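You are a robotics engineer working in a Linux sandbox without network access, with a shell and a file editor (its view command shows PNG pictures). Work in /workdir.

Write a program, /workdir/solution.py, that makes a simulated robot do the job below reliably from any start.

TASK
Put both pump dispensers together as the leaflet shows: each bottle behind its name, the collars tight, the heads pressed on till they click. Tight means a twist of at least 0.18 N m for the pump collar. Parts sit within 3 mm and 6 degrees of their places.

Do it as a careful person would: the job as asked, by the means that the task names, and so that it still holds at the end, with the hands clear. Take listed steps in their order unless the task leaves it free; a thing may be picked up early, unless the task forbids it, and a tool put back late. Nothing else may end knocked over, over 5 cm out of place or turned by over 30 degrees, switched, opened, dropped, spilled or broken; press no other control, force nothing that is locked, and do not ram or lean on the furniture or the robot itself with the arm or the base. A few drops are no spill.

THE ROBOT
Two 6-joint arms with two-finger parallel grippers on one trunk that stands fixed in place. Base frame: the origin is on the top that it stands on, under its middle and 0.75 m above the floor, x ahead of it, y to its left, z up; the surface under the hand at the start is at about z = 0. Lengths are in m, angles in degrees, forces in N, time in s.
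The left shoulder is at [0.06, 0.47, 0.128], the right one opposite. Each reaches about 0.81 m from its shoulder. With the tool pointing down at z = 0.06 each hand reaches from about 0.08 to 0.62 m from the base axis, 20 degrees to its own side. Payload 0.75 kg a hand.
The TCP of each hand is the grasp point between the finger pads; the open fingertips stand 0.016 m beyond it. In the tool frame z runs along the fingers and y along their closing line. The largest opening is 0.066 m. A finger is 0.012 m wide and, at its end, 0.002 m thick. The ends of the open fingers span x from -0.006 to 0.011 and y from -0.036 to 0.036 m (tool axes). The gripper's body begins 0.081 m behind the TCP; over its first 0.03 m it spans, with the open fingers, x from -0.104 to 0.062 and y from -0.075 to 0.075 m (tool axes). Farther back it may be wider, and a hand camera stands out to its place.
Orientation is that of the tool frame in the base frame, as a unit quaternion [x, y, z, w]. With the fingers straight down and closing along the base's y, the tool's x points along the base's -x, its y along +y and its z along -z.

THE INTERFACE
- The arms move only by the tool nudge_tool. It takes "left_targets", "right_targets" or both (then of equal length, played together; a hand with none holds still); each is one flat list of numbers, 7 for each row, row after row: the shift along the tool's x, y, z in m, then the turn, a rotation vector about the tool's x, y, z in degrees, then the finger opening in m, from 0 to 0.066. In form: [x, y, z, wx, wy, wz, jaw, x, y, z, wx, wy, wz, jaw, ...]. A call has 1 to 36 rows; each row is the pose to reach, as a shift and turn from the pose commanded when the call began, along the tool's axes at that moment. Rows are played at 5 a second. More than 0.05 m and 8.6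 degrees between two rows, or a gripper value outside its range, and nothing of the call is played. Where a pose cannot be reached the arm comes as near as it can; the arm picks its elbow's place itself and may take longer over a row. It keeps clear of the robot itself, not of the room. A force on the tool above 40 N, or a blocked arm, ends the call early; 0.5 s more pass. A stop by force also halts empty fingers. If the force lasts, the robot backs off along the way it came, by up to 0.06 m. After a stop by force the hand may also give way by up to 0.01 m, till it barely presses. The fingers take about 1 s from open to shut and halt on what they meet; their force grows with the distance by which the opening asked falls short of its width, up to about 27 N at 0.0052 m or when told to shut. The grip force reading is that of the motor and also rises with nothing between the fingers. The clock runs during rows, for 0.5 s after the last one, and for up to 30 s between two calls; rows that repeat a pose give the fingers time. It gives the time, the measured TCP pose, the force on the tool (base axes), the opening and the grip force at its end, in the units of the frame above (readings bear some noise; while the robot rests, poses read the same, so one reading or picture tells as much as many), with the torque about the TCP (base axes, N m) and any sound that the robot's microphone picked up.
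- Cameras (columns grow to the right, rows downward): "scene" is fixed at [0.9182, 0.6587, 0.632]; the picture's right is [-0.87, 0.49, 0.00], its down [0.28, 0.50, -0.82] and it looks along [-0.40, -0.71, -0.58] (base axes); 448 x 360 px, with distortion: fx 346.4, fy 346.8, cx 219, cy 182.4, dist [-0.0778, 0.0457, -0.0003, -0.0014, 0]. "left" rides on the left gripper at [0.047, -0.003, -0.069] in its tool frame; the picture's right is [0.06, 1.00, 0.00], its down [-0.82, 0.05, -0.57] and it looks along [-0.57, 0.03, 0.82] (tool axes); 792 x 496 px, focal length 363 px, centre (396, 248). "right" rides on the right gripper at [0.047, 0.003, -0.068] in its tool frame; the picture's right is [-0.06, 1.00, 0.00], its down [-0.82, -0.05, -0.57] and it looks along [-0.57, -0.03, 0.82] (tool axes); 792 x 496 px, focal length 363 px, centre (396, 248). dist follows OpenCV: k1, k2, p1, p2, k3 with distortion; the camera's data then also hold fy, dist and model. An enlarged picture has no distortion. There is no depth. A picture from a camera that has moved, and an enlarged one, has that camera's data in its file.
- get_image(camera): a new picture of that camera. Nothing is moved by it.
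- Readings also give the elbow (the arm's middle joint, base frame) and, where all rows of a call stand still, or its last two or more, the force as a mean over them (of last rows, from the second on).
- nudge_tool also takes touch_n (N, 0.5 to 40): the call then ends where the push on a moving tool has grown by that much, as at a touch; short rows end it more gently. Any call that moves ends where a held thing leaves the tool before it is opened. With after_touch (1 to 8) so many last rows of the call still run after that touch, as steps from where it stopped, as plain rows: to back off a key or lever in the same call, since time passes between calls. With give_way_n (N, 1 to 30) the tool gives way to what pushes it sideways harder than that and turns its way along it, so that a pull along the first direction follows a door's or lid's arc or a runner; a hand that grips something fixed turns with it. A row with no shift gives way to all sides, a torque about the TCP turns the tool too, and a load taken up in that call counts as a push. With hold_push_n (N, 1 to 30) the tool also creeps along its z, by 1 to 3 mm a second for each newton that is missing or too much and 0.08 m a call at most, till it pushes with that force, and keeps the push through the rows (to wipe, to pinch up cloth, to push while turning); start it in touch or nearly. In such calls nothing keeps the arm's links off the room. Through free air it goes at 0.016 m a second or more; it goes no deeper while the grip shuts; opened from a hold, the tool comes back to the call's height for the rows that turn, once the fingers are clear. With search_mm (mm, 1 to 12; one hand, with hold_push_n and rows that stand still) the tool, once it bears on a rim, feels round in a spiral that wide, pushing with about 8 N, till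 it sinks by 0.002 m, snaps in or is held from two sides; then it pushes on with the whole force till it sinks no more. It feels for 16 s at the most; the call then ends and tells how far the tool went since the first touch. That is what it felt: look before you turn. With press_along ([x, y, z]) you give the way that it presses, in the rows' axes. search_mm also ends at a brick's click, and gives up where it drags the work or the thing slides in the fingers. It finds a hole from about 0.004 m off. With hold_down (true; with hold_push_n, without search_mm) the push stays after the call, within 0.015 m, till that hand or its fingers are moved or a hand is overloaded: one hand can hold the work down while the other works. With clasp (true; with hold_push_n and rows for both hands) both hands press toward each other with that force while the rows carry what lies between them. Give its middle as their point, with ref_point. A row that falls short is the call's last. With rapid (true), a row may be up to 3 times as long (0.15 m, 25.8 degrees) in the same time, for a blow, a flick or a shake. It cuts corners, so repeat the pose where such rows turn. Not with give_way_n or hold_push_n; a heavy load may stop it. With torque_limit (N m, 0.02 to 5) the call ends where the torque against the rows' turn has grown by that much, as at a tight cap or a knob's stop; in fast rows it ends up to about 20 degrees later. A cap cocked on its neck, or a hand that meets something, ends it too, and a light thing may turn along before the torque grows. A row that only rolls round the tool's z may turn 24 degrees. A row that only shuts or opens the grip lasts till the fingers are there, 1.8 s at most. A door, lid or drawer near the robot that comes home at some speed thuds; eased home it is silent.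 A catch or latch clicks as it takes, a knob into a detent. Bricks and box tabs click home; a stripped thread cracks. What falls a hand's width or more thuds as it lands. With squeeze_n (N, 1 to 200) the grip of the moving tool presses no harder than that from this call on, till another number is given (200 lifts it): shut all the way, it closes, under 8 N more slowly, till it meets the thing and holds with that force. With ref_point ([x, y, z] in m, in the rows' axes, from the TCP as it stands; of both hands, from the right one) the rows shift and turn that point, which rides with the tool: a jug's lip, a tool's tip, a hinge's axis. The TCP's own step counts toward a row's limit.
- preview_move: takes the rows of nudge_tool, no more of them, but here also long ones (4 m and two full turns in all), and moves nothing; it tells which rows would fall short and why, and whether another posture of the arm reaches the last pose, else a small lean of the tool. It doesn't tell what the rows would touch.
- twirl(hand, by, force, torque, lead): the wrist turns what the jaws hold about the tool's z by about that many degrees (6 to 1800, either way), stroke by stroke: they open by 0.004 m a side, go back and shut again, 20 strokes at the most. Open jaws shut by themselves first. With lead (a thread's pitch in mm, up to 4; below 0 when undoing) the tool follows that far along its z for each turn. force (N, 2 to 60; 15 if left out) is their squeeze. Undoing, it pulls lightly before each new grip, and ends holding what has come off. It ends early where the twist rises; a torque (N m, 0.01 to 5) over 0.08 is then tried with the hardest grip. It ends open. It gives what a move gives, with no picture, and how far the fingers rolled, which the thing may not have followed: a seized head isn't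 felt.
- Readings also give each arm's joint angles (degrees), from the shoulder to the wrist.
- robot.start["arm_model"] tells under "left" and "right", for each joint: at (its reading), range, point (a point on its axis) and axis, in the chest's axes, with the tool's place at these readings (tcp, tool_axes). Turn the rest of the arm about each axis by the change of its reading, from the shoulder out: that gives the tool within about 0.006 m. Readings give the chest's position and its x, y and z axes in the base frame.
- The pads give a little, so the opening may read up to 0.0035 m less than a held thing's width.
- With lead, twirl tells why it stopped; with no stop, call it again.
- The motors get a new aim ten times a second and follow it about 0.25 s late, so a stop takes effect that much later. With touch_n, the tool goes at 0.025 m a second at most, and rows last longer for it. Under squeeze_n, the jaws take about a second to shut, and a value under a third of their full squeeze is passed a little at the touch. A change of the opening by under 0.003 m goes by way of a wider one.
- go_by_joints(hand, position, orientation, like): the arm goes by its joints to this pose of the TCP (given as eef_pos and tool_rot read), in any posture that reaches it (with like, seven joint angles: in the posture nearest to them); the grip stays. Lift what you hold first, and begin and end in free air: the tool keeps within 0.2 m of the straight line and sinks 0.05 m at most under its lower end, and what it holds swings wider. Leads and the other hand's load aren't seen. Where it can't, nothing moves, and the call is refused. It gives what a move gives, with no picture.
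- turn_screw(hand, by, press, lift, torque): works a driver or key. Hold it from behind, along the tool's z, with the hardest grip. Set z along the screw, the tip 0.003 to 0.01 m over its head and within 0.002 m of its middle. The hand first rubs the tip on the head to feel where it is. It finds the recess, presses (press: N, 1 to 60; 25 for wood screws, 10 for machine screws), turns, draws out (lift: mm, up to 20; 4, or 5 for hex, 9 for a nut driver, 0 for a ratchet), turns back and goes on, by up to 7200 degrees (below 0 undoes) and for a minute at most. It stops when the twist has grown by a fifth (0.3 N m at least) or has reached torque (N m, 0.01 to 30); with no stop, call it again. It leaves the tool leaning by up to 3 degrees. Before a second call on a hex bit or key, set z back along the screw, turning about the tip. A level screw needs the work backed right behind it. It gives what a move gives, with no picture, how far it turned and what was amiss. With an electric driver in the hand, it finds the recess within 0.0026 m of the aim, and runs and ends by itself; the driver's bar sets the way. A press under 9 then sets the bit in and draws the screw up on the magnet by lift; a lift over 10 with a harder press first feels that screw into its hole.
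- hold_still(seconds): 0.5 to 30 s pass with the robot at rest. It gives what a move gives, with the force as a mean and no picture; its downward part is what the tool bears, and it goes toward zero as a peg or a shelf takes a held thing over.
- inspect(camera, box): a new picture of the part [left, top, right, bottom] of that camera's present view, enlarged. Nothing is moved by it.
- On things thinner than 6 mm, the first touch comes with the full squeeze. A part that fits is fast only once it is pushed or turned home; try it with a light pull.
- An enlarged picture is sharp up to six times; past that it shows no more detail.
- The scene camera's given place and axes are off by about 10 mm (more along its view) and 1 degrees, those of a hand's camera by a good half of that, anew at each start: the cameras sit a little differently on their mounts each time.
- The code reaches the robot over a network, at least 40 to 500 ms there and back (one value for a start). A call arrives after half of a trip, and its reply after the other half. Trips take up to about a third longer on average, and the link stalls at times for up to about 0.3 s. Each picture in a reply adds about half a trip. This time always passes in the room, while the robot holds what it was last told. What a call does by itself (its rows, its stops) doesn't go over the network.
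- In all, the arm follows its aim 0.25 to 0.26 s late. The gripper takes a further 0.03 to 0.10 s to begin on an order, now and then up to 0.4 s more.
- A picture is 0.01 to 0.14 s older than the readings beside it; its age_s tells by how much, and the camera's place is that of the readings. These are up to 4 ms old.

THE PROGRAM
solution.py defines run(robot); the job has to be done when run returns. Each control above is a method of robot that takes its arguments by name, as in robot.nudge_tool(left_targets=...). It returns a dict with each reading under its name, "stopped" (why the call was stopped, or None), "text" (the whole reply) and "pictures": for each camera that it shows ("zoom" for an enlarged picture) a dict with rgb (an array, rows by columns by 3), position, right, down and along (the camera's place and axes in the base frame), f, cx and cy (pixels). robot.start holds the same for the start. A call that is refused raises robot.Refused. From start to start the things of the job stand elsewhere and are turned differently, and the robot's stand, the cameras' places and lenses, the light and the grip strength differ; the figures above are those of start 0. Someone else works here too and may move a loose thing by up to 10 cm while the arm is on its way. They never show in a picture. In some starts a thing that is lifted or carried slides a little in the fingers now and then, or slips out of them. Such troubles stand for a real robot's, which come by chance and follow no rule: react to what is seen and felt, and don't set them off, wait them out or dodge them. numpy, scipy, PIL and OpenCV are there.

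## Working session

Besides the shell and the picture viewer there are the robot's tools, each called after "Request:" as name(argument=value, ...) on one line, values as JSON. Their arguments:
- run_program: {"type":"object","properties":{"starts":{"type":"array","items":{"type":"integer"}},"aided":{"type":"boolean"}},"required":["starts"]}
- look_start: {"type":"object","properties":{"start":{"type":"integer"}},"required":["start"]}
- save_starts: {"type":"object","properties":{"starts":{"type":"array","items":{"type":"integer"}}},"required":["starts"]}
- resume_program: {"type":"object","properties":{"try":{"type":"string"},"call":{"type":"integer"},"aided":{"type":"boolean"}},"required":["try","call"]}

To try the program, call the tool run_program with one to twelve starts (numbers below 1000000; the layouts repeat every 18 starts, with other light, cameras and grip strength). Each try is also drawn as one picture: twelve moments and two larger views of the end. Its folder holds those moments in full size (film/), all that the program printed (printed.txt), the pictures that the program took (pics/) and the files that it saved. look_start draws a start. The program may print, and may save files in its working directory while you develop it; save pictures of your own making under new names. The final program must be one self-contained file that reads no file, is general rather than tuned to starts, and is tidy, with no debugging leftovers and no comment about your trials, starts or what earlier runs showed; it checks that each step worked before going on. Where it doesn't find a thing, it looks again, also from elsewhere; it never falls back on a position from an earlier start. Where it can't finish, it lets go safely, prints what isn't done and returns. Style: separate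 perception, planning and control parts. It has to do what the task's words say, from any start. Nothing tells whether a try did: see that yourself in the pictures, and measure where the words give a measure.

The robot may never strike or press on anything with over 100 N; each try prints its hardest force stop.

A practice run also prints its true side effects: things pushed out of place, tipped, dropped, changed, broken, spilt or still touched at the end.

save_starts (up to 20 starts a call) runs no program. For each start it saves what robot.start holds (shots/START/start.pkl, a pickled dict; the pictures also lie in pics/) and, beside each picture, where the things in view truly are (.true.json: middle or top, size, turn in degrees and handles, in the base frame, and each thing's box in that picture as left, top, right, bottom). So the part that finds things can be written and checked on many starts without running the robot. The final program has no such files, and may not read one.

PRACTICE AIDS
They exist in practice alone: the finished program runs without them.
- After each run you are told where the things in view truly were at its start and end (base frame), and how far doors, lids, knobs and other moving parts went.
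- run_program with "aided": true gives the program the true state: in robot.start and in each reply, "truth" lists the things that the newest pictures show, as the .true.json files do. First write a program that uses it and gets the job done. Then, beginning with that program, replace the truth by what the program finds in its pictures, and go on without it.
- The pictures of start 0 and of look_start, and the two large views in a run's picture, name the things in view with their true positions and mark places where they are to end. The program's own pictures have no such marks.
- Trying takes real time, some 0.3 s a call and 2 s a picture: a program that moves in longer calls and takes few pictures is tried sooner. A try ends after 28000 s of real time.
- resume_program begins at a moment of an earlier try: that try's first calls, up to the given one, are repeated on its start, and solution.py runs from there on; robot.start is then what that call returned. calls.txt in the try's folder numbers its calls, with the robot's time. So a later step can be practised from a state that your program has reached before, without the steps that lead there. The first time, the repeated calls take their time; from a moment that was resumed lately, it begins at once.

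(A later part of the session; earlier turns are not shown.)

```bash
cd /workdir; ls dev dev/src; wc -l dev/src/*.py
```

```text
dev:
armerr.py
ba.py
ba_holder.pkl
ba_tray.pkl
base.py
coil.py
dims.json
e1.py
e2.py
e3.py
ed.py
fingers.py
geo.py
kin.py
lagdata.py
lib.py
mk.sh
mock.py
mounts.pkl
plot.py
replay.py
src
top.py
tslide.py
util.py
v.py
wrap.py
x1.py
x2.py
x3.py
x4.py
x5.py
x6.py
x7.py
y_base.py

dev/src:
a_geometry.py
b_solids.py
c_things.py
d_vision.py
e_kinematics.py
f_perception.py
g_planning.py
h_arm.py
i_skills.py
  113 dev/src/a_geometry.py
  211 dev/src/b_solids.py
  166 dev/src/c_things.py
  186 dev/src/d_vision.py
   71 dev/src/e_kinematics.py
   85 dev/src/f_perception.py
  124 dev/src/g_planning.py
  150 dev/src/h_arm.py
   77 dev/src/i_skills.py
 1183 total
```

```bash
cd /workdir/dev; cat src/a_geometry.py src/b_solids.py src/c_things.py
```

```text
import itertools
from dataclasses import dataclass

import cv2
import numpy as np
from scipy.optimize import least_squares
from scipy.spatial import ConvexHull
from scipy.spatial.transform import Rotation


class Trouble(Exception):
    """A step did not work out."""


class HolderMoved(Trouble):
    """The holder is not where it was."""


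# --------------------------------------------------------------------------
# Geometry
# --------------------------------------------------------------------------

UP = np.array([0.0, 0.0, 1.0])


def unit(v):
    v = np.asarray(v, float)
    return v / np.maximum(np.linalg.norm(v, axis=-1, keepdims=True), 1e-12)


def wrap(angle, period=360.0):
    return (angle + period / 2) % period - period / 2


def turn(rotvec):
    return cv2.Rodrigues(np.radians(np.asarray(rotvec, float)))[0]


def rotvec_of(matrix):
    return Rotation.from_matrix(matrix).as_rotvec(degrees=True)


def about_y(angle):
    return turn([0, angle, 0])


def about_z(angle):
    return turn([0, 0, angle])


def bearing(v):
    return float(np.degrees(np.arctan2(v[1], v[0])))


def swing(a, b):
    """The shortest rotation that takes direction a to direction b."""
    axis = np.cross(unit(a), unit(b))
    return turn(unit(axis) * np.degrees(np.arctan2(np.linalg.norm(axis), unit(a) @ unit(b))))


def grid(*spans):
    """All combinations of symmetric ranges, each given as (half width, step)."""
    axes = [np.arange(-round(half / step), round(half / step) + 1) * step for half, step in spans]
    return np.stack(np.meshgrid(*axes, indexing="ij"), -1).reshape(-1, len(spans)).astype(float)


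class Pose:
    """A rigid transform; `@` applies it to another pose or to points."""

    def __init__(self, p=(0, 0, 0), R=None):
        self.p = np.array(p, float)
        self.R = np.eye(3) if R is None else np.array(R, float)

    def __matmul__(self, other):
        if isinstance(other, Pose):
            return Pose(self.R @ other.p + self.p, self.R @ other.R)
        return np.asarray(other, float) @ self.R.T + self.p

    def inverse(self):
        return Pose(-self.R.T @ self.p, self.R.T)

    def shifted(self, shift):
        return Pose(self.p + shift, self.R)

    def raised(self, height):
        return self.shifted(UP * height)

    def turned(self, angle):
        return Pose(self.p, about_z(angle) @ self.R)

    def stepped(self, step):
        """Shifted by step[:3] and turned about its own origin by the rotation vector step[3:]."""
        return Pose(self.p + step[:3], turn(step[3:]) @ self.R)

    def step_from(self, other):
        return np.concatenate([self.p - other.p, rotvec_of(self.R @ other.R.T)])

    def upright(self):
        return Pose(self.p, swing(self.R[:, 2], UP) @ self.R)

    def standing(self, height):
        """Upright, with its origin at that height."""
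        return Pose((*self.p[:2], height), about_z(self.yaw))

    @property
    def yaw(self):
        return bearing(self.upright().R[:, 0])

    @property
    def lean(self):
        return float(np.degrees(np.arccos(np.clip(self.R[2, 2], -1, 1))))


# --------------------------------------------------------------------------
# Solids: each tells its outline as seen from an eye, and what it hides
# --------------------------------------------------------------------------

SKIN = 0.12


def along(a, b, count):
    share = (np.arange(count)[:, None] + 0.5) / count
    return a + share * (b - a)


def samples_for(length, spacing):
    return int(round(round(length / 4) * 4 / spacing))


def outline_rows(points, tangents, normals):
    """Edge points with their tangents and normals; SKIN times the normal leads out of the solid."""
    rows = np.empty((len(points), 9))
    rows[:, :3], rows[:, 3:6], rows[:, 6:] = points, tangents, normals
    return rows


class Lathe:
    """A body turned about z. The profile runs counter-clockwise through (radius, height) corners;
    those that show as an edge have their rounding as a third entry."""

    def __init__(self, profile, at=(0, 0, 0)):
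        self.profile, self.at = profile, np.array(at, float)
        self.corners = np.array([c[:2] for c in profile], float)
        self.following = np.roll(self.corners, -1, 0)
        self.faces = unit((self.following - self.corners)[:, ::-1] * [1, -1])

    def ring(self, i, eye, spacing):
        r, z, rounding = self.profile[i]
        before, after = self.faces[i - 1], self.faces[i]
        angle = np.arctan2(eye[1], eye[0]) + along(0, 2 * np.pi, max(12, samples_for(2 * np.pi * r, spacing)))
        out = np.hstack([np.cos(angle), np.sin(angle), 0 * angle])
        sight = np.stack([out @ eye - r, np.full(len(out), eye[2] - z)], 1)
        middle, grazing = unit(before + after), unit(sight[:, ::-1] * [1, -1])
        against_background = (sight @ before) * (sight @ after) < 0
        normal = np.where(against_background[:, None], grazing * np.sign(grazing @ middle)[:, None], middle)
        inset = rounding * ((before + after) / (1 + before @ after) - normal)
        place, normal = np.array([r, z]) - inset, normal + inset / SKIN
        return outline_rows(self.at + place[:, :1] * out + place[:, 1:] * UP, out[:, [1, 0, 2]] * [-1, 1, 0],
                            normal[:, :1] * out + normal[:, 1:] * UP)

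    def flanks(self, i, eye, spacing):
        (r, z), (r2, z2), (nr, nz) = self.corners[i], self.following[i], self.faces[i]
        cosine = (r - nz / nr * (eye[2] - z)) / max(np.hypot(eye[0], eye[1]), 1e-6)
        for side in (-1, 1) if abs(cosine) < 0.95 else ():
            angle = np.arctan2(eye[1], eye[0]) + side * np.arccos(cosine)
            out = np.array([np.cos(angle), np.sin(angle), 0])
            a, b = self.at + r * out + z * UP, self.at + r2 * out + z2 * UP
            yield outline_rows(along(a, b, max(2, samples_for(z2 - z, spacing))), unit(b - a), nr * out + nz * UP)

    def outline(self, eye, spacing):
        rows = []
        for i, corner in enumerate(self.profile):
            if len(corner) == 3:
                rows.append(self.ring(i, eye - self.at, spacing))
            if self.faces[i, 0] > 0.3 and self.following[i, 1] - corner[1] > 2.5:
                rows.extend(self.flanks(i, eye - self.at, spacing))
        return np.vstack(rows)

    def hides(self, points, eye):
        p, d = points - self.at, eye - points + 1e-9
        (r, z), (r2, z2) = self.corners.T, self.following.T
        pp, pd, dd = ((a[:, :2] * b[:, :2]).sum(1, keepdims=True) for a, b in ((p, p), (p, d), (d, d)))
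        flat = np.abs(z2 - z) < 1e-6
        t = (z - p[:, 2:]) / d[:, 2:]
        square = pp + 2 * t * pd + t * t * dd
        hit = flat & (t > 0) & (t < 1) & ((square - r * r) * (square - r2 * r2) < 0)
        slope = (r2 - r) / np.where(flat, 1, z2 - z)
        r0, dr = r + slope * (p[:, 2:] - z), slope * d[:, 2:]
        a, b = dd - dr ** 2 + 1e-12, pd - r0 * dr
        root = b * b - a * (pp - r0 ** 2)
        for sign in (-1, 1):
            t = (-b + sign * np.sqrt(np.abs(root))) / a
            height = p[:, 2:] + t * d[:, 2:]
            hit |= (root > 0) & (t > 0) & (t < 1) & ((height - z) * (height - z2) < 0)
        return hit.any(1)


class Block:
    """A box that only hides things; its edges, where they count, are given as Lines."""

    def __init__(self, low, high):
        self.low, self.high = np.minimum(low, high), np.maximum(low, high)

    def outline(self, eye, spacing):
        return np.zeros((0, 9))

    def hides(self, points, eye):
        d = eye - points + 1e-9
        a, b = (self.low - points) / d, (self.high - points) / d
        return np.maximum(np.minimum(a, b).max(1), 0) < np.minimum(np.maximum(a, b).min(1), 1)


class Lines:
    """Straight edges, each as (one end, other end, outward direction)."""

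    def __init__(self, lines):
        self.lines = np.array(lines, float)

    def outline(self, eye, spacing):
        return np.vstack([
            outline_rows(along(a, b, max(2, samples_for(np.linalg.norm(b - a), spacing))), unit(b - a), unit(out))
            for a, b, out in self.lines])

    def hides(self, points, eye):
        return np.zeros(len(points), bool)


class Rods(Lines):
    """Rounded edges of a given radius, each as (one end of its axis, other end, outward direction)."""

    def __init__(self, lines, radius):
        super().__init__(lines)
        self.radius = radius

    def outline(self, eye, spacing):
        rows = super().outline(eye, spacing)
        rims = tube_outline(rows[:, :3], rows[:, 3:6], self.radius, eye)
        return rims[(rims[:, 6:] * np.tile(rows[:, 6:], (2, 1))).sum(1) > 0.7]


def tube_outline(axis, tangents, radius, eye):
    sight = eye - axis
    sight -= tangents * (sight * tangents).sum(1, keepdims=True)
    sine = np.minimum(radius / np.linalg.norm(sight, axis=1, keepdims=True), 1)
    across = np.cross(tangents, unit(sight)) * np.sqrt(1 - sine ** 2)
    normals = [unit(sight) * sine + side * across for side in (-1, 1)]
    return np.vstack([outline_rows(axis + radius * n, tangents, n) for n in normals])


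class Sphere:
    def __init__(self, radius, at):
        self.radius, self.at = radius, np.array(at, float)

    def outline(self, eye, spacing):
        sight = eye - self.at
        sine = self.radius / np.linalg.norm(sight)
        angle = along(0, 2 * np.pi, max(12, samples_for(2 * np.pi * self.radius, spacing)))
        first = unit(np.cross(sight, [1e-3, 0, 1]))
        out = np.cos(angle) * first + np.sin(angle) * np.cross(unit(sight), first)
        normals = out * np.sqrt(1 - sine ** 2) + unit(sight) * sine
        return outline_rows(self.at + self.radius * normals, np.cross(unit(sight), out), normals)

    def hides(self, points, eye):
        d, to = unit(eye - points), self.at - points
        ahead = (d * to).sum(1)
        return (ahead > 0) & ((to * to).sum(1) - ahead ** 2 < self.radius ** 2)


class Coil:
    """A wire wound about z; `rise` lists (turns, height) along it."""

    def __init__(self, radius, wire, rise):
        self.radius, self.wire, self.rise = radius, wire, np.array(rise, float)

    def centre_line(self, turns):
        angle = 2 * np.pi * turns
        return np.stack([self.radius * np.cos(angle), self.radius * np.sin(angle), np.interp(turns, *self.rise.T)], 1)

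    def outline(self, eye, spacing):
        turns = along(self.rise[0, 0], self.rise[-1, 0], int(150 / spacing))[:, 0]
        axis = self.centre_line(turns)
        return tube_outline(axis, unit(self.centre_line(turns + 1e-4) - axis), self.wire, eye)

    def hides(self, points, eye):
        axis = self.centre_line(np.linspace(self.rise[0, 0], self.rise[-1, 0], 360))
        d = unit(eye - points)
        ahead = d @ axis.T - (d * points).sum(1)[:, None]
        square = (points ** 2).sum(1)[:, None] - 2 * points @ axis.T + (axis ** 2).sum(1)
        return ((ahead > 2) & (square - ahead ** 2 < self.wire ** 2)).any(1)


class Shape:
    """Solids in one frame, with the spacing of the points that stand for their edges."""

    def __init__(self, solids, spacing):
        self.solids, self.spacing = list(solids), spacing

    def hides(self, points, eye):
        return np.any([solid.hides(points, eye) for solid in self.solids], axis=0)

    def outline(self, eye, spacing):
        return np.vstack([solid.outline(eye, spacing) for solid in self.solids])

    def edges(self, eye):
        """Points and tangents of the edges that can be seen from the eye."""
        rows = self.outline(eye, self.spacing)
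        rows = rows[~self.hides(rows[:, :3] + SKIN * rows[:, 6:], eye)]
        return rows[:, :3], rows[:, 3:6]


class Placed:
    """A shape at a pose, as one solid of a larger shape."""

    def __init__(self, shape, pose):
        self.shape, self.pose, self.back = shape, pose, pose.inverse()

    def outline(self, eye, spacing):
        rows = self.shape.outline(self.back @ eye, spacing)
        return outline_rows(self.pose @ rows[:, :3], rows[:, 3:6] @ self.back.R, rows[:, 6:] @ self.back.R)

    def hides(self, points, eye):
        return self.shape.hides(self.back @ points, self.back @ eye)


# --------------------------------------------------------------------------
# The things of the kit. Each has its origin in the middle of its foot.
# --------------------------------------------------------------------------

SIDES = {"right": -1, "left": 1}
SIGNS = list(itertools.product((-1, 1), repeat=2))
TRAY_TOP = 8.0
POCKET_Y, POCKET_IN, POCKET_LIP, POCKET_OUT, POCKET_FLOOR, POCKET_TOP = 45.8, 25.5, 27.6, 32.7, 12.0, 38.0


def rectangle(x0, x1, y0, y1, z, out=1.0, up=1.0, trim=0.0):
    """The four level edges of a rectangle, as Lines and Rods take them."""
    y0, y1 = sorted((y0, y1))
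    return ([((x0 + trim, y, z), (x1 - trim, y, z), (0, way * out, up)) for y, way in ((y0, -1), (y1, 1))]
            + [((x, y0 + trim, z), (x, y1 - trim, z), (way * out, 0, up)) for x, way in ((x0, -1), (x1, 1))])


def column(radius, low, high, at=(0, 0, 0)):
    """Points on the side of an upright cylinder."""
    angles = np.linspace(0, 2 * np.pi, max(6, int(radius)), endpoint=False)
    return np.array([(radius * np.cos(a), radius * np.sin(a), z)
                     for a in angles for z in np.linspace(low, high, 2 + int((high - low) / 12))]) + at


@dataclass(eq=False)
class Kind:
    name: str
    shape: Shape
    bulk: np.ndarray    # points on its surface, to keep the hand clear of it
    home: tuple         # where its foot is on the tray: ahead of the bottle, inward, up
    width: float        # across the place where it is gripped
    grip: float         # height of that place
    seat: float         # height of its foot over the bottle's foot when it is in place
    entry: float        # height over its seat at which it enters its narrow fit
    release: float      # height over its seat down to which the hand brings it
    period: float = 0   # the turn after which it fits again; 0 if it is round

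    @property
    def height(self):
        return self.bulk[:, 2].max()


BOTTLE_LABEL = Shape([Lines([((25.25, -18, z), (25.25, 18, z), (1, 0, 0)) for z in (43.5, 65.5)]
                            + [((25.25, y, 43.5), (25.25, y, 65.5), (1, 0, 0)) for y in (-18, 18)])], 1.7)
BOTTLE = Kind(
    "bottle",
    Shape([Lathe([(14.35, 88), (16.5, 88), (16.5, 104, 0.7), (14.35, 104, 0.7)]),
           Rods([((17.9 * a, 17.9 * b, 4), (17.9 * a, 17.9 * b, 72), (a, b, 0)) for a, b in SIGNS], 6.8),
           Block((-25, -18, 0), (25, 18, 76)), Block((-18, -25, 0), (18, 25, 76)), Block((-22, -22, 0), (22, 22, 78))]
          + [Placed(BOTTLE_LABEL, Pose(R=about_z(angle))) for angle in (0, 90, 180, 270)], 1.7),
    np.vstack([column(30, 0, 80), column(16.5, 88, 104)]),
    home=(0, 0, 0), width=33, grip=97, seat=0, entry=26, release=0.5, period=90)
SEAL = Kind(
    "seal",
    Shape([Lathe([(10.85, 0), (11.5, 0), (12.65, 0.45, 0), (12.65, 5.65), (16.1, 5.65, 0.8), (16.1, 10, 0.8),
                  (11.8, 10, 0), (10.85, 8.9, 0)])], 1.5),
    column(16.1, 0, 10), home=(-10, 100, 0), width=32, grip=9.3, seat=98.3, entry=6, release=0.5)
BARREL = Kind(
    "barrel",
    Shape([Lathe([(7.95, 60), (10.5, 60), (10.5, 97.9), (16.1, 97.9, 0.7), (16.1, 107, 0.7), (9.9, 107, 0),
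                  (7.95, 104.9, 0)])], 1.5),
    np.vstack([column(4, 0, 50), column(10.5, 50, 90), column(16.1, 98, 107)]),
    home=(85, 0, 0), width=32, grip=104, seat=10.4, entry=52, release=0.5)
BALL = Kind(
    "ball", Shape([Sphere(5.9, (0, 0, 5.9))], 0.8),
    column(5.9, 0, 11.8), home=(60, 100, 13), width=12, grip=5.6, seat=67, entry=50.5, release=51.5)
SPRING = Kind(
    "spring", Shape([Coil(6.62, 0.78, [(0.25, 0.82), (0.547, 0.82), (5.95, 24.26), (6.25, 24.26)])], 1.2),
    column(7.4, 0, 25), home=(135, 100, 0), width=15, grip=19, seat=79.5, entry=38, release=26.5)
PISTON = Kind(
    "piston",
    Shape([Lathe([(0, 0), (7.66, 0, 0), (7.66, 10.36, 0), (5.35, 10.36), (5.35, 35.4, 0), (3.93, 35.4),
                  (3.93, 42.36, 0), (2.5, 44, 0), (0, 44)])], 1.0),
    np.vstack([column(7.7, 0, 10), column(5.4, 20, 44)]),
    home=(155, 0, 0), width=10.7, grip=29, seat=105, entry=12.5, release=1)
COLLAR = Kind(
    "collar", Shape([Lathe([(5.5, 0), (20.4, 0, 0.6), (20.4, 28, 0.6), (5.5, 28, 0.6)])], 1.5),
    column(20.4, 0, 28), home=(216.8, 100, 0), width=41, grip=19, seat=93, entry=32, release=9)
HEAD = Kind(
    "head",
    Shape([Lathe([(0, 0), (12.17, 0, 0.4), (12.17, 19.8, 0), (10.42, 22, 0), (0, 22)]),
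           Rods([((12, 3.23 * a, 16 + 1.9 * b), (42.9, 3.23 * a, 16 + 1.9 * b), (0, a, b)) for a, b in SIGNS]
                + [((42.9, -3, 16 + 1.9 * b), (42.9, 3, 16 + 1.9 * b), (1, 0, b)) for b in (-1, 1)], 1),
           Block((0, -3.8, 13.5), (43.5, 3.8, 18.5))], 1.2),
    np.vstack([column(12.2, 0, 22)] + [column(4.2, 13, 19, (x, 0, 0)) for x in (20, 30, 40)]),
    home=(213, 0, 0), width=24.4, grip=14, seat=140, entry=9, release=5, period=360)
KINDS = (BOTTLE, SEAL, BARREL, BALL, SPRING, PISTON, COLLAR, HEAD)
HIDDEN = (BALL, SPRING)
GUIDES = {SEAL: BOTTLE, BARREL: SEAL, BALL: BARREL, SPRING: BARREL, PISTON: BARREL, COLLAR: BARREL, HEAD: PISTON}
STANDS = {BARREL: (11.05, 15.2, 74), BALL: (2, 5.55, 13.9), PISTON: (8.55, 12.3, 8.2)}


def home_on_tray(kind, inward):
    return Pose(np.multiply(kind.home, (1, inward, 1)))


def tray_shape(inward):
    """The bare tray, whose origin is on its top, under the bottle."""
    solids = [Rods(rectangle(-52.2, 262.3, -51.9 * inward, 152.1 * inward, -2.85), 2.85)]
    for kind, (bore, radius, height) in STANDS.items():
        solids.append(Lathe([(bore, 0), (radius, 0), (radius, height, 0.4), (bore, height, 0.4)],
                            home_on_tray(kind, inward).p * (1, 1, 0)))
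    return Shape(solids, 3.0)


def tray_bulk(inward):
    return np.vstack([column(radius, 0, height, home_on_tray(kind, inward).p * (1, 1, 0))
                      for kind, (_, radius, height) in STANDS.items()])


def holder_shape():
    """The holder, with its pockets along y and its labels toward x."""
    inner, lip, out = POCKET_IN, POCKET_LIP, POCKET_OUT
    solids = [Rods(rectangle(-37.4, 37.4, -84.9, 84.9, 7.9), 5.1), Block((-41, -88.5, 0), (41, 88.5, 7))]
    for y in (-POCKET_Y, POCKET_Y):
        solids.append(Lines(rectangle(-out, out, y - out, y + out, POCKET_TOP)
                            + rectangle(-inner, inner, y - inner, y + inner, POCKET_TOP - 2, -1, 0.3, 1)
                            + rectangle(-lip, lip, y - lip, y + lip, POCKET_TOP, -0.3, 1, 3)
                            + [((a * out, y + b * out, 13), (a * out, y + b * out, 36), (a, b, 0)) for a, b in SIGNS]))
        for way in (-1, 1):
            solids += [Block((way * (inner + 1), y - out, 0), (way * out, y + out, POCKET_TOP - 1)),
                       Block((-out, y + way * (inner + 1), 0), (out, y + way * out, POCKET_TOP - 1))]
    return Shape(solids, 4.0)


HOLDER = holder_shape()
HOLDER_BULK = np.vstack([grid((32, 8), (32, 8), (0, 1)) + (0, y, POCKET_TOP) for y in (-POCKET_Y, POCKET_Y)]
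                        + [grid((40, 20), (90, 15), (0, 1)) + UP * POCKET_FLOOR])


class Assembly:
    """The holder with what each hand has put into it so far, in the holder's frame."""

    def __init__(self):
        self.pockets = {}
        self.fitted = {side: [] for side in SIDES}

    def seat(self, side, kind):
        return self.pockets[side].raised(kind.seat)

    def parts(self):
        return [(side, kind) for side, kinds in self.fitted.items() for kind in kinds if kind not in HIDDEN]

    def shape(self, without=None):
        return Shape([HOLDER] + [Placed(kind.shape, self.seat(side, kind))
                                 for side, kind in self.parts() if (side, kind) != without], 3.0)

    def bulk(self):
        return np.vstack([HOLDER_BULK] + [self.seat(side, kind) @ kind.bulk for side, kind in self.parts()])


def finger_edges(gap):
    """The sharp edges of both fingers, in the tool's frame."""
    y = gap / 2 - 0.1
    lines = np.array([((8.51, y + 2.91, 13.87), (15.71, y + 18.75, -22.13), (1, 1, 0)),
                      ((8.11, y, 15.87), (-1.73, y, 15.98), (0, -1, 1)),
                      ((-1.73, y, 15.98), (-23.87, y + 6.24, -44.02), (-1, -1, 0))])
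    return Shape([Lines(np.vstack([lines, lines * (1, -1, 1)]))], 1.5)


def finger_corners(gap, way):
    corners = np.array([(8.2, 2, 16), (8.2, 0, 16), (-1.7, 0, 16), (-1.7, 2, 16), (19.2, 26.2, -39), (19.2, 6, -39),
                        (-32.8, 8.8, -69), (-32.8, 40, -69), (10, 47, -60)])
    return (corners + (0, gap / 2, 0)) * (1, way, 1)
```

```bash
cd /workdir/dev; cat src/d_vision.py src/e_kinematics.py src/f_perception.py
```

```text
# --------------------------------------------------------------------------
# Perception: matching shapes to the edges in a picture
# --------------------------------------------------------------------------

DIRECTIONS = 12


def sample(image, places):
    places = np.asarray(places, np.float32)
    return cv2.remap(image, places[..., 0], places[..., 1], cv2.INTER_LINEAR, borderMode=cv2.BORDER_REPLICATE)


class View:
    """A picture with its camera. `masked` marks pixels to ignore, `covers` lists solids that may hide things."""

    def __init__(self, picture, eye):
        self.rgb = np.asarray(picture["rgb"], np.float32)
        self.f = float(picture["f"])
        self.centre = np.array([picture["cx"], picture["cy"]], float) - 0.5
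        self.size = np.array(self.rgb.shape[1::-1])
        self.eye = eye
        self.masked = np.zeros(self.rgb.shape[:2], bool)
        self.covers = []
        self.smooth = cv2.GaussianBlur(self.rgb, (0, 0), 0.8)
        self.gx = cv2.Scharr(self.smooth, -1, 1, 0, scale=1 / 32)
        self.gy = cv2.Scharr(self.smooth, -1, 0, 1, scale=1 / 32)
        grain = np.percentile(np.sqrt((self.gx[::3, ::3] ** 2).mean(2)), 40)
        self.faint = 1.6 * grain + 0.1 + 0.008 * cv2.blur(self.smooth.mean(2), (7, 7))
        self._distances = None

    def project(self, points):
        local = (points - self.eye.p) @ self.eye.R
        return self.centre + self.f * local[..., :2] / np.maximum(local[..., 2:], 1.0)

    def ray(self, pixel):
        flat = (np.asarray(pixel, float) - self.centre) / self.f
        return unit(np.concatenate([flat, np.ones_like(flat[..., :1])], -1)) @ self.eye.R.T

    def on_plane(self, pixel, height):
        ray = self.ray(pixel)
        return self.eye.p + ray * (height - self.eye.p[2]) / np.minimum(ray[..., 2:], -1e-3)

    def scale_at(self, point):
        """Pixels per millimetre."""
        return self.f / max((point - self.eye.p) @ self.eye.R[:, 2], 20.0)

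    def mask(self, points, border):
        """Ignores the part of the picture that these points span, and some pixels more."""
        mask = np.zeros(self.masked.shape, np.uint8)
        hull = cv2.convexHull(np.int32(np.clip(self.project(points), -9000, 9000)))
        cv2.fillConvexPoly(mask, hull, 1)
        cv2.polylines(mask, [hull], True, 1, 2 * border)
        self.masked |= mask > 0

    def shows(self, points):
        pixels = self.project(points)
        index = np.clip(np.rint(pixels), 0, self.size - 1).astype(int)
        shown = np.all((pixels > 2) & (pixels < self.size - 3), -1) & ~self.masked[index[..., 1], index[..., 0]]
        for cover in self.covers:
            shown &= ~cover.hides(points, self.eye.p)
        return shown

    def outline(self, shape, pose, clip=True):
        """The shape's visible edge points, with their pixels and their normals in the picture."""
        points, tangents = shape.edges(pose.inverse() @ self.eye.p)
        points, tangents = pose @ points, tangents @ pose.R.T
        if clip:
            shown = self.shows(points)
            points, tangents = points[shown], tangents[shown]
        pixels = self.project(points)
        return points, pixels, unit(self.project(points + 0.01 * tangents) - pixels)[:, ::-1] * [1, -1]

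    def edges_near(self, pixels, normals, reach):
        """For each pixel, the offset along its normal to the likeliest edge, and how clear that is (0 to 1)."""
        offsets = np.arange(-np.ceil(reach) - 0.5, np.ceil(reach) + 0.75, 0.5)
        tangents = normals[:, ::-1] * [-1, 1]
        places = pixels[:, None] + offsets[:, None] * normals[:, None]
        gx, gy = (np.mean([sample(g, places + side * tangents[:, None]) for side in (-1.5, 0, 1.5)], 0)
                  for g in (self.gx, self.gy))
        nx, ny = normals[:, None, :1], normals[:, None, 1:]
        across = np.sqrt(((gx * nx + gy * ny) ** 2).mean(2))
        askew = np.sqrt(((gy * nx - gx * ny) ** 2).mean(2))
        before, peak, after = across[:, :-2], across[:, 1:-1], across[:, 2:]
        ratio = peak / sample(self.faint, places)[:, 1:-1]
        valid = (peak >= before) & (peak > after) & (askew[:, 1:-1] < 0.45 * peak) & (ratio > 1)
        exact = offsets[1:-1] + 0.25 * (before - after) / np.minimum(before - 2 * peak + after, -1e-6)
        merit = np.where(valid, np.log1p(ratio) * np.exp(-np.minimum((exact / reach) ** 2, 9)), 0)
        best = np.arange(len(pixels)), merit.argmax(1)
        clear = np.where(valid[best], 1 - np.exp(-(ratio[best] - 0.7) / 1.2), 0)
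        return np.where(valid[best], exact[best], 0), clear

    def distances(self):
        """For each edge direction, a map of the distance to the nearest such edge; -1 where nothing is seen."""
        if self._distances is None:
            xx, yy, xy = (cv2.GaussianBlur((a * b).mean(2), (0, 0), 0.7)
                          for a, b in ((self.gx, self.gx), (self.gy, self.gy), (self.gx, self.gy)))
            angle = 0.5 * np.arctan2(2 * xy, xx - yy)
            strength = 100 * np.minimum(np.sqrt(np.hypot(xx - yy, 2 * xy)) / self.faint, 150)
            dx, dy = (np.int16(strength * part(angle)) for part in (np.cos, np.sin))
            thin = (cv2.Canny(dx, dy, 110, 190, L2gradient=True) > 0) & ~self.masked
            maps = []
            for k in range(DIRECTIONS):
                alike = thin & (np.abs(wrap(angle - k * np.pi / DIRECTIONS, np.pi)) < 1.05 * np.pi / DIRECTIONS)
                distance = cv2.distanceTransform(np.uint8(~alike), cv2.DIST_L2, 3)
                maps.append(np.pad(np.where(self.masked, -1, np.minimum(distance, 99)), 1, constant_values=-1))
            self._distances = np.array(maps, np.float32)
        return self._distances


def scan(view, shape, pose, shifts, slack, most=130):
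    """How well the shape matches at each of many shifts, with edges counted up to `slack` mm away."""
    points, _, normals = view.outline(shape, pose, clip=False)
    chosen = np.linspace(0, len(points) - 1, min(most, len(points))).astype(int)
    kinds = np.rint(np.arctan2(normals[chosen, 1], normals[chosen, 0]) * DIRECTIONS / np.pi).astype(int) % DIRECTIONS
    local = np.float32((points[chosen] - view.eye.p) @ view.eye.R)
    maps, scores = view.distances(), []
    for batch in np.array_split(np.float32(shifts @ view.eye.R), 1 + len(shifts) // 3000):
        scale = np.float32(view.f) / np.maximum(local[:, 2] + batch[:, 2:], 1)
        u, v = (np.clip((local[:, k] + batch[:, k:k + 1]) * scale + np.float32(view.centre[k] + 1.5),
                        0, view.size[k] + 1).astype(np.int32) for k in (0, 1))
        distance = maps[kinds, v, u]
        match = np.maximum(1 - (distance / (slack * scale + 1)) ** 2, 0)
        scores.append(np.where(distance < 0, 0.25, match).mean(1))
    return np.concatenate(scores)


def best_apart(shifts, scores, count, apart):
    """Indices of the best scores whose shifts lie some way from each other."""
    scores, chosen = scores.copy(), []
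    while len(chosen) < count and np.isfinite(scores.max()):
        chosen.append(int(scores.argmax()))
        scores[np.linalg.norm(shifts - shifts[chosen[-1]], axis=1) < apart] = -np.inf
    return chosen


@dataclass
class Match:
    pose: Pose
    score: float        # share of the visible outline that lies on edges
    count: int          # outline points in view
    info: np.ndarray    # what the pictures tell about the pose, as an inverse covariance


def best_of(matches):
    """The match with the highest score; those that are largely out of view count for less."""
    most = max(max(match.count for match in matches), 1)
    return max(matches, key=lambda match: match.score * min(1.0, 1.5 * match.count / most))


def edge_equations(view, shape, pose, reach):
    """Linear equations that tie a step of the pose to the edges found near the shape's outline."""
    points, pixels, normals = view.outline(shape, pose)
    if not len(points):
        return np.zeros((0, 6)), np.zeros(0), np.zeros(0)
    offsets, clear = view.edges_near(pixels, normals, reach)
    local = (points - view.eye.p) @ view.eye.R
    depth = np.maximum(local[:, 2:], 1.0)
    pull = np.hstack([normals, -(normals * local[:, :2]).sum(1, keepdims=True) / depth]) * view.f / depth
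    pull = pull @ view.eye.R.T
    return np.hstack([pull, np.radians(np.cross(points - pose.p, pull))]), offsets, clear


def stiffness(sigmas, frame=np.eye(3), pivot=(0, 0, 0)):
    """Inverse covariance of a pose, from six deviations along and about a frame's axes at a pivot off its origin."""
    lever = np.eye(6)
    lever[:3, 3:] = np.radians(np.cross(np.eye(3), pivot)).T
    root = np.kron(np.eye(2), frame.T) @ lever / np.reshape(sigmas, (6, 1))
    return root.T @ root


def refine(sights, pose, prior, anchor=None, reaches=(5, 3.5, 2.5, 2, 1.5)):
    """Draws shapes onto edges, given (view, shape) pairs; `prior` is the stiffness that ties the pose to `anchor`."""
    anchor = anchor or pose
    for reach in reaches:
        slopes, offsets, clear = (np.concatenate(parts) for parts in
                                  zip(*(edge_equations(view, shape, pose, reach) for view, shape in sights)))
        away, step = pose.step_from(anchor), np.zeros(6)
        for width in (0.6 * reach, 0.4 * reach, 0.3 * reach):
            weights = clear / (1 + ((offsets - slopes @ step) / width) ** 2) ** 2
            info = slopes.T @ (slopes * weights[:, None]) / 0.7 ** 2
            step = np.linalg.solve(info + prior, slopes.T @ (weights * offsets) / 0.7 ** 2 - prior @ away)
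        pose = pose.stepped(step)
    agreement = clear * np.exp(-0.5 * ((offsets - slopes @ step) / 0.8) ** 2)
    return Match(pose, float(agreement.sum() / max(len(clear), 12)), len(clear), info)


# --------------------------------------------------------------------------
# Kinematics
# --------------------------------------------------------------------------

ELBOW = np.array([59.55, 0.0, 300.0])
FOREARM, HAND = 300.0, 199.8
JOINT_LOW = np.array([-170, -95, 24, -150, -100, -168])
JOINT_HIGH = np.array([170, 68, 170, 150, 122, 168])
JAW_OPEN = 66.0
PINCH = np.array([3.0, 0.0, 13.0])


def tool_axes(heading, tilt):
    """Fingers down, then tipped by `tilt` toward `heading`, closing level and across it."""
    return about_z(heading) @ about_y(180 - tilt)


class Kinematics:
    """One arm's geometry. `errors` holds the offsets of its six joints, a step of its tool and a rise of its base."""

    def __init__(self, side, errors=np.zeros(13)):
        self.side, self.errors = side, errors
        self.shoulder = np.array([60.0, 470.0 * SIDES[side], 128.0 + errors[12]])
        self.flange = Pose().stepped(errors[6:12])

    def chain(self, joints):
        """The tool's pose, and a point on each joint's axis with that axis."""
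        q = joints + self.errors[:6]
        upper = about_z(q[0]) @ about_y(q[1])
        fore = upper @ about_y(q[2]) @ about_z(q[3])
        hand = fore @ about_y(q[4]) @ about_z(q[5])
        elbow = self.shoulder + upper @ ELBOW
        wrist = elbow + FOREARM * fore[:, 2]
        return (Pose(wrist + HAND * hand[:, 2], hand) @ self.flange,
                np.array([self.shoulder, self.shoulder, elbow, wrist, wrist, wrist]),
                np.array([UP, upper[:, 1], upper[:, 1], fore[:, 2], fore[:, 1], hand[:, 2]]))

    def pose(self, joints):
        return self.chain(joints)[0]

    def jacobian(self, joints, point=(0, 0, 0)):
        """How a point of the tool shifts, and the tool turns, for a degree of each joint."""
        tool, points, axes = self.chain(joints)
        return np.vstack([np.radians(np.cross(axes, tool @ point - points)).T, axes.T])

    def joints(self, pose):
        pose = pose @ self.flange.inverse()
        wrist = pose.p - HAND * pose.R[:, 2] - self.shoulder
        span, upper, bend = np.linalg.norm(wrist), np.linalg.norm(ELBOW), np.arctan2(ELBOW[0], ELBOW[2])
        lift = np.arccos(np.clip((span ** 2 + upper ** 2 - FOREARM ** 2) / (2 * upper * span), -1, 1))
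        fold = np.arccos(np.clip((span ** 2 - upper ** 2 - FOREARM ** 2) / (2 * upper * FOREARM), -1, 1))
        arm = np.degrees([np.arctan2(wrist[1], wrist[0]), np.arccos(wrist[2] / span) - lift - bend, fold + bend])
        rest = (about_z(arm[0]) @ about_y(arm[1] + arm[2])).T @ pose.R
        hand = np.arctan2([rest[1, 2], np.hypot(*rest[:2, 2]), rest[2, 1]], [rest[0, 2], rest[2, 2], -rest[2, 0]])
        return np.concatenate([arm, np.degrees(hand)]) - self.errors[:6]

    def margin(self, pose):
        """Degrees left before a joint's limit or a straight wrist; below zero if out of reach."""
        q = self.joints(pose)
        return min((q - JOINT_LOW).min(), (JOINT_HIGH - q).min(), q[4] - 10)

    def eased(self, pose):
        """The pose, tipped outward as far as it takes to keep the elbow bent."""
        across = about_z(self.heading_to(pose.p))[:, 1]
        poses = [Pose(pose.p, turn(-across * angle) @ pose.R) for angle in range(0, 41, 2)]
        return next((pose for pose in poses if self.joints(pose)[2] > 40), poses[-1])

    def heading_to(self, point):
        return bearing(np.asarray(point) - self.shoulder)


# --------------------------------------------------------------------------
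# Perception: the hand cameras, and finding things with them
# --------------------------------------------------------------------------

ARM_ERRORS = np.array([1.5, 1.2, 1.5, 3, 3, 2.5, 1, 1, 1, 0.4, 0.4, 0.4, 2])


def eye_of(picture):
    axes = np.array([picture["right"], picture["down"], picture["along"]], float).T
    return Pose(1000 * np.asarray(picture["position"]), Rotation.from_matrix(axes).as_matrix())


def locate(view, shape, guess, span, sigmas, turns=(0,), step=None, keep=3):
    """The best match within `span` mm of a guess, at any of some turns about the vertical."""
    step = step or max(1.0, span / 14)
    shifts = grid((span, step), (span, step), (min(sigmas[2], 3 * step), 3 * step))
    poses = [guess.turned(angle) for angle in turns]
    scores = np.array([scan(view, shape, pose, shifts, 1.1 * step) for pose in poses])
    first = np.clip(1.2 * step * view.scale_at(guess.p), 3, 9)
    matches = []
    for i in best_apart(shifts, scores.max(0), keep, 2.1 * step):
        start = poses[scores[:, i].argmax()].shifted(shifts[i])
        matches.append(refine([(view, shape)], start, stiffness(sigmas), start.raised(-shifts[i, 2]),
                              np.geomspace(first, 1.5, 6)))
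    return best_of(matches)


class HandCamera:
    """A hand's camera. It learns where it sits on the hand, and how far the arm's readings are off."""

    def __init__(self, robot, arm):
        self.robot, self.arm = robot, arm
        self.mount = self.told_mount = arm.pose.inverse() @ eye_of(robot.start["pictures"][arm.side])
        self.sightings = []

    def picture(self):
        picture = self.robot.get_image(camera=self.arm.side)["pictures"][self.arm.side]
        self.arm.joints = self.arm.nominal.joints(eye_of(picture) @ self.told_mount.inverse())
        return picture

    def view(self):
        view = View(self.picture(), self.arm.pose @ self.mount)
        for way in (-1, 1):
            view.mask(self.arm.pose @ np.delete(finger_corners(self.arm.gap, way), 5, 0), 3)
        return view

    def find_mount(self, shots):
        """Fits the camera's place to the fingers' edges, given (picture, gap) pairs; tells how well they match."""
        sights = [(View(picture, self.told_mount), finger_edges(gap)) for picture, gap in shots]
        shifts = grid((11, 1), (11, 1), (24, 2)) @ self.told_mount.R.T
        scores = sum(scan(view, shape, Pose(), shifts, 1.0, most=70) for view, shape in sights)
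        prior = stiffness([4, 4, 9, 0.5, 0.5, 0.5], self.told_mount.R)
        match = max((refine(sights, Pose(shifts[i]), prior, Pose(), reaches=(9, 6, 4, 3, 2, 2))
                     for i in best_apart(shifts, scores, 4, 2.5)), key=lambda match: match.score)
        self.mount = match.pose.inverse() @ self.told_mount
        return match.score

    def add_sighting(self, name, height, match):
        """Fits the arm's errors so that things seen from several places lie still and level; tells this one's pose."""
        spread = np.linalg.inv(match.info / 4 + 1e-4 * np.eye(6)) + np.diag(np.repeat([0.3, 0.07], 3) ** 2)
        self.sightings.append((name, height, self.arm.joints, self.arm.pose.inverse() @ match.pose,
                               np.linalg.cholesky(np.linalg.inv(spread)).T))
        level, places = {}, [self.arm.nominal.pose(sighting[2]).p for sighting in self.sightings]
        for key, z, joints, seen, _ in self.sightings:
            level[key] = (self.arm.model.pose(joints) @ seen).standing(z)

        def unpack(x):
            steps = x[len(ARM_ERRORS):].reshape(-1, 3)
            return (Kinematics(self.arm.side, x[:len(ARM_ERRORS)]),
                    {key: pose.stepped((dx, dy, 0, 0, 0, angle)) for (key, pose), (dx, dy, angle) in zip(level.items(), steps)})

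        def misfit(x):
            model, poses = unpack(x)
            rows = [x[:len(ARM_ERRORS)] / ARM_ERRORS]
            for (key, _, joints, seen, trust), told in zip(self.sightings, places):
                tool = model.pose(joints)
                rows += [trust @ (tool @ seen).step_from(poses[key]), (tool.p - told) / 6]
            return np.concatenate(rows)

        first = np.concatenate([self.arm.model.errors, np.zeros(3 * len(level))])
        fit = least_squares(lambda change: misfit(first + change), 0 * first, loss="soft_l1", f_scale=2, ftol=1e-3)
        self.arm.model, poses = unpack(first + fit.x)
        return poses
```

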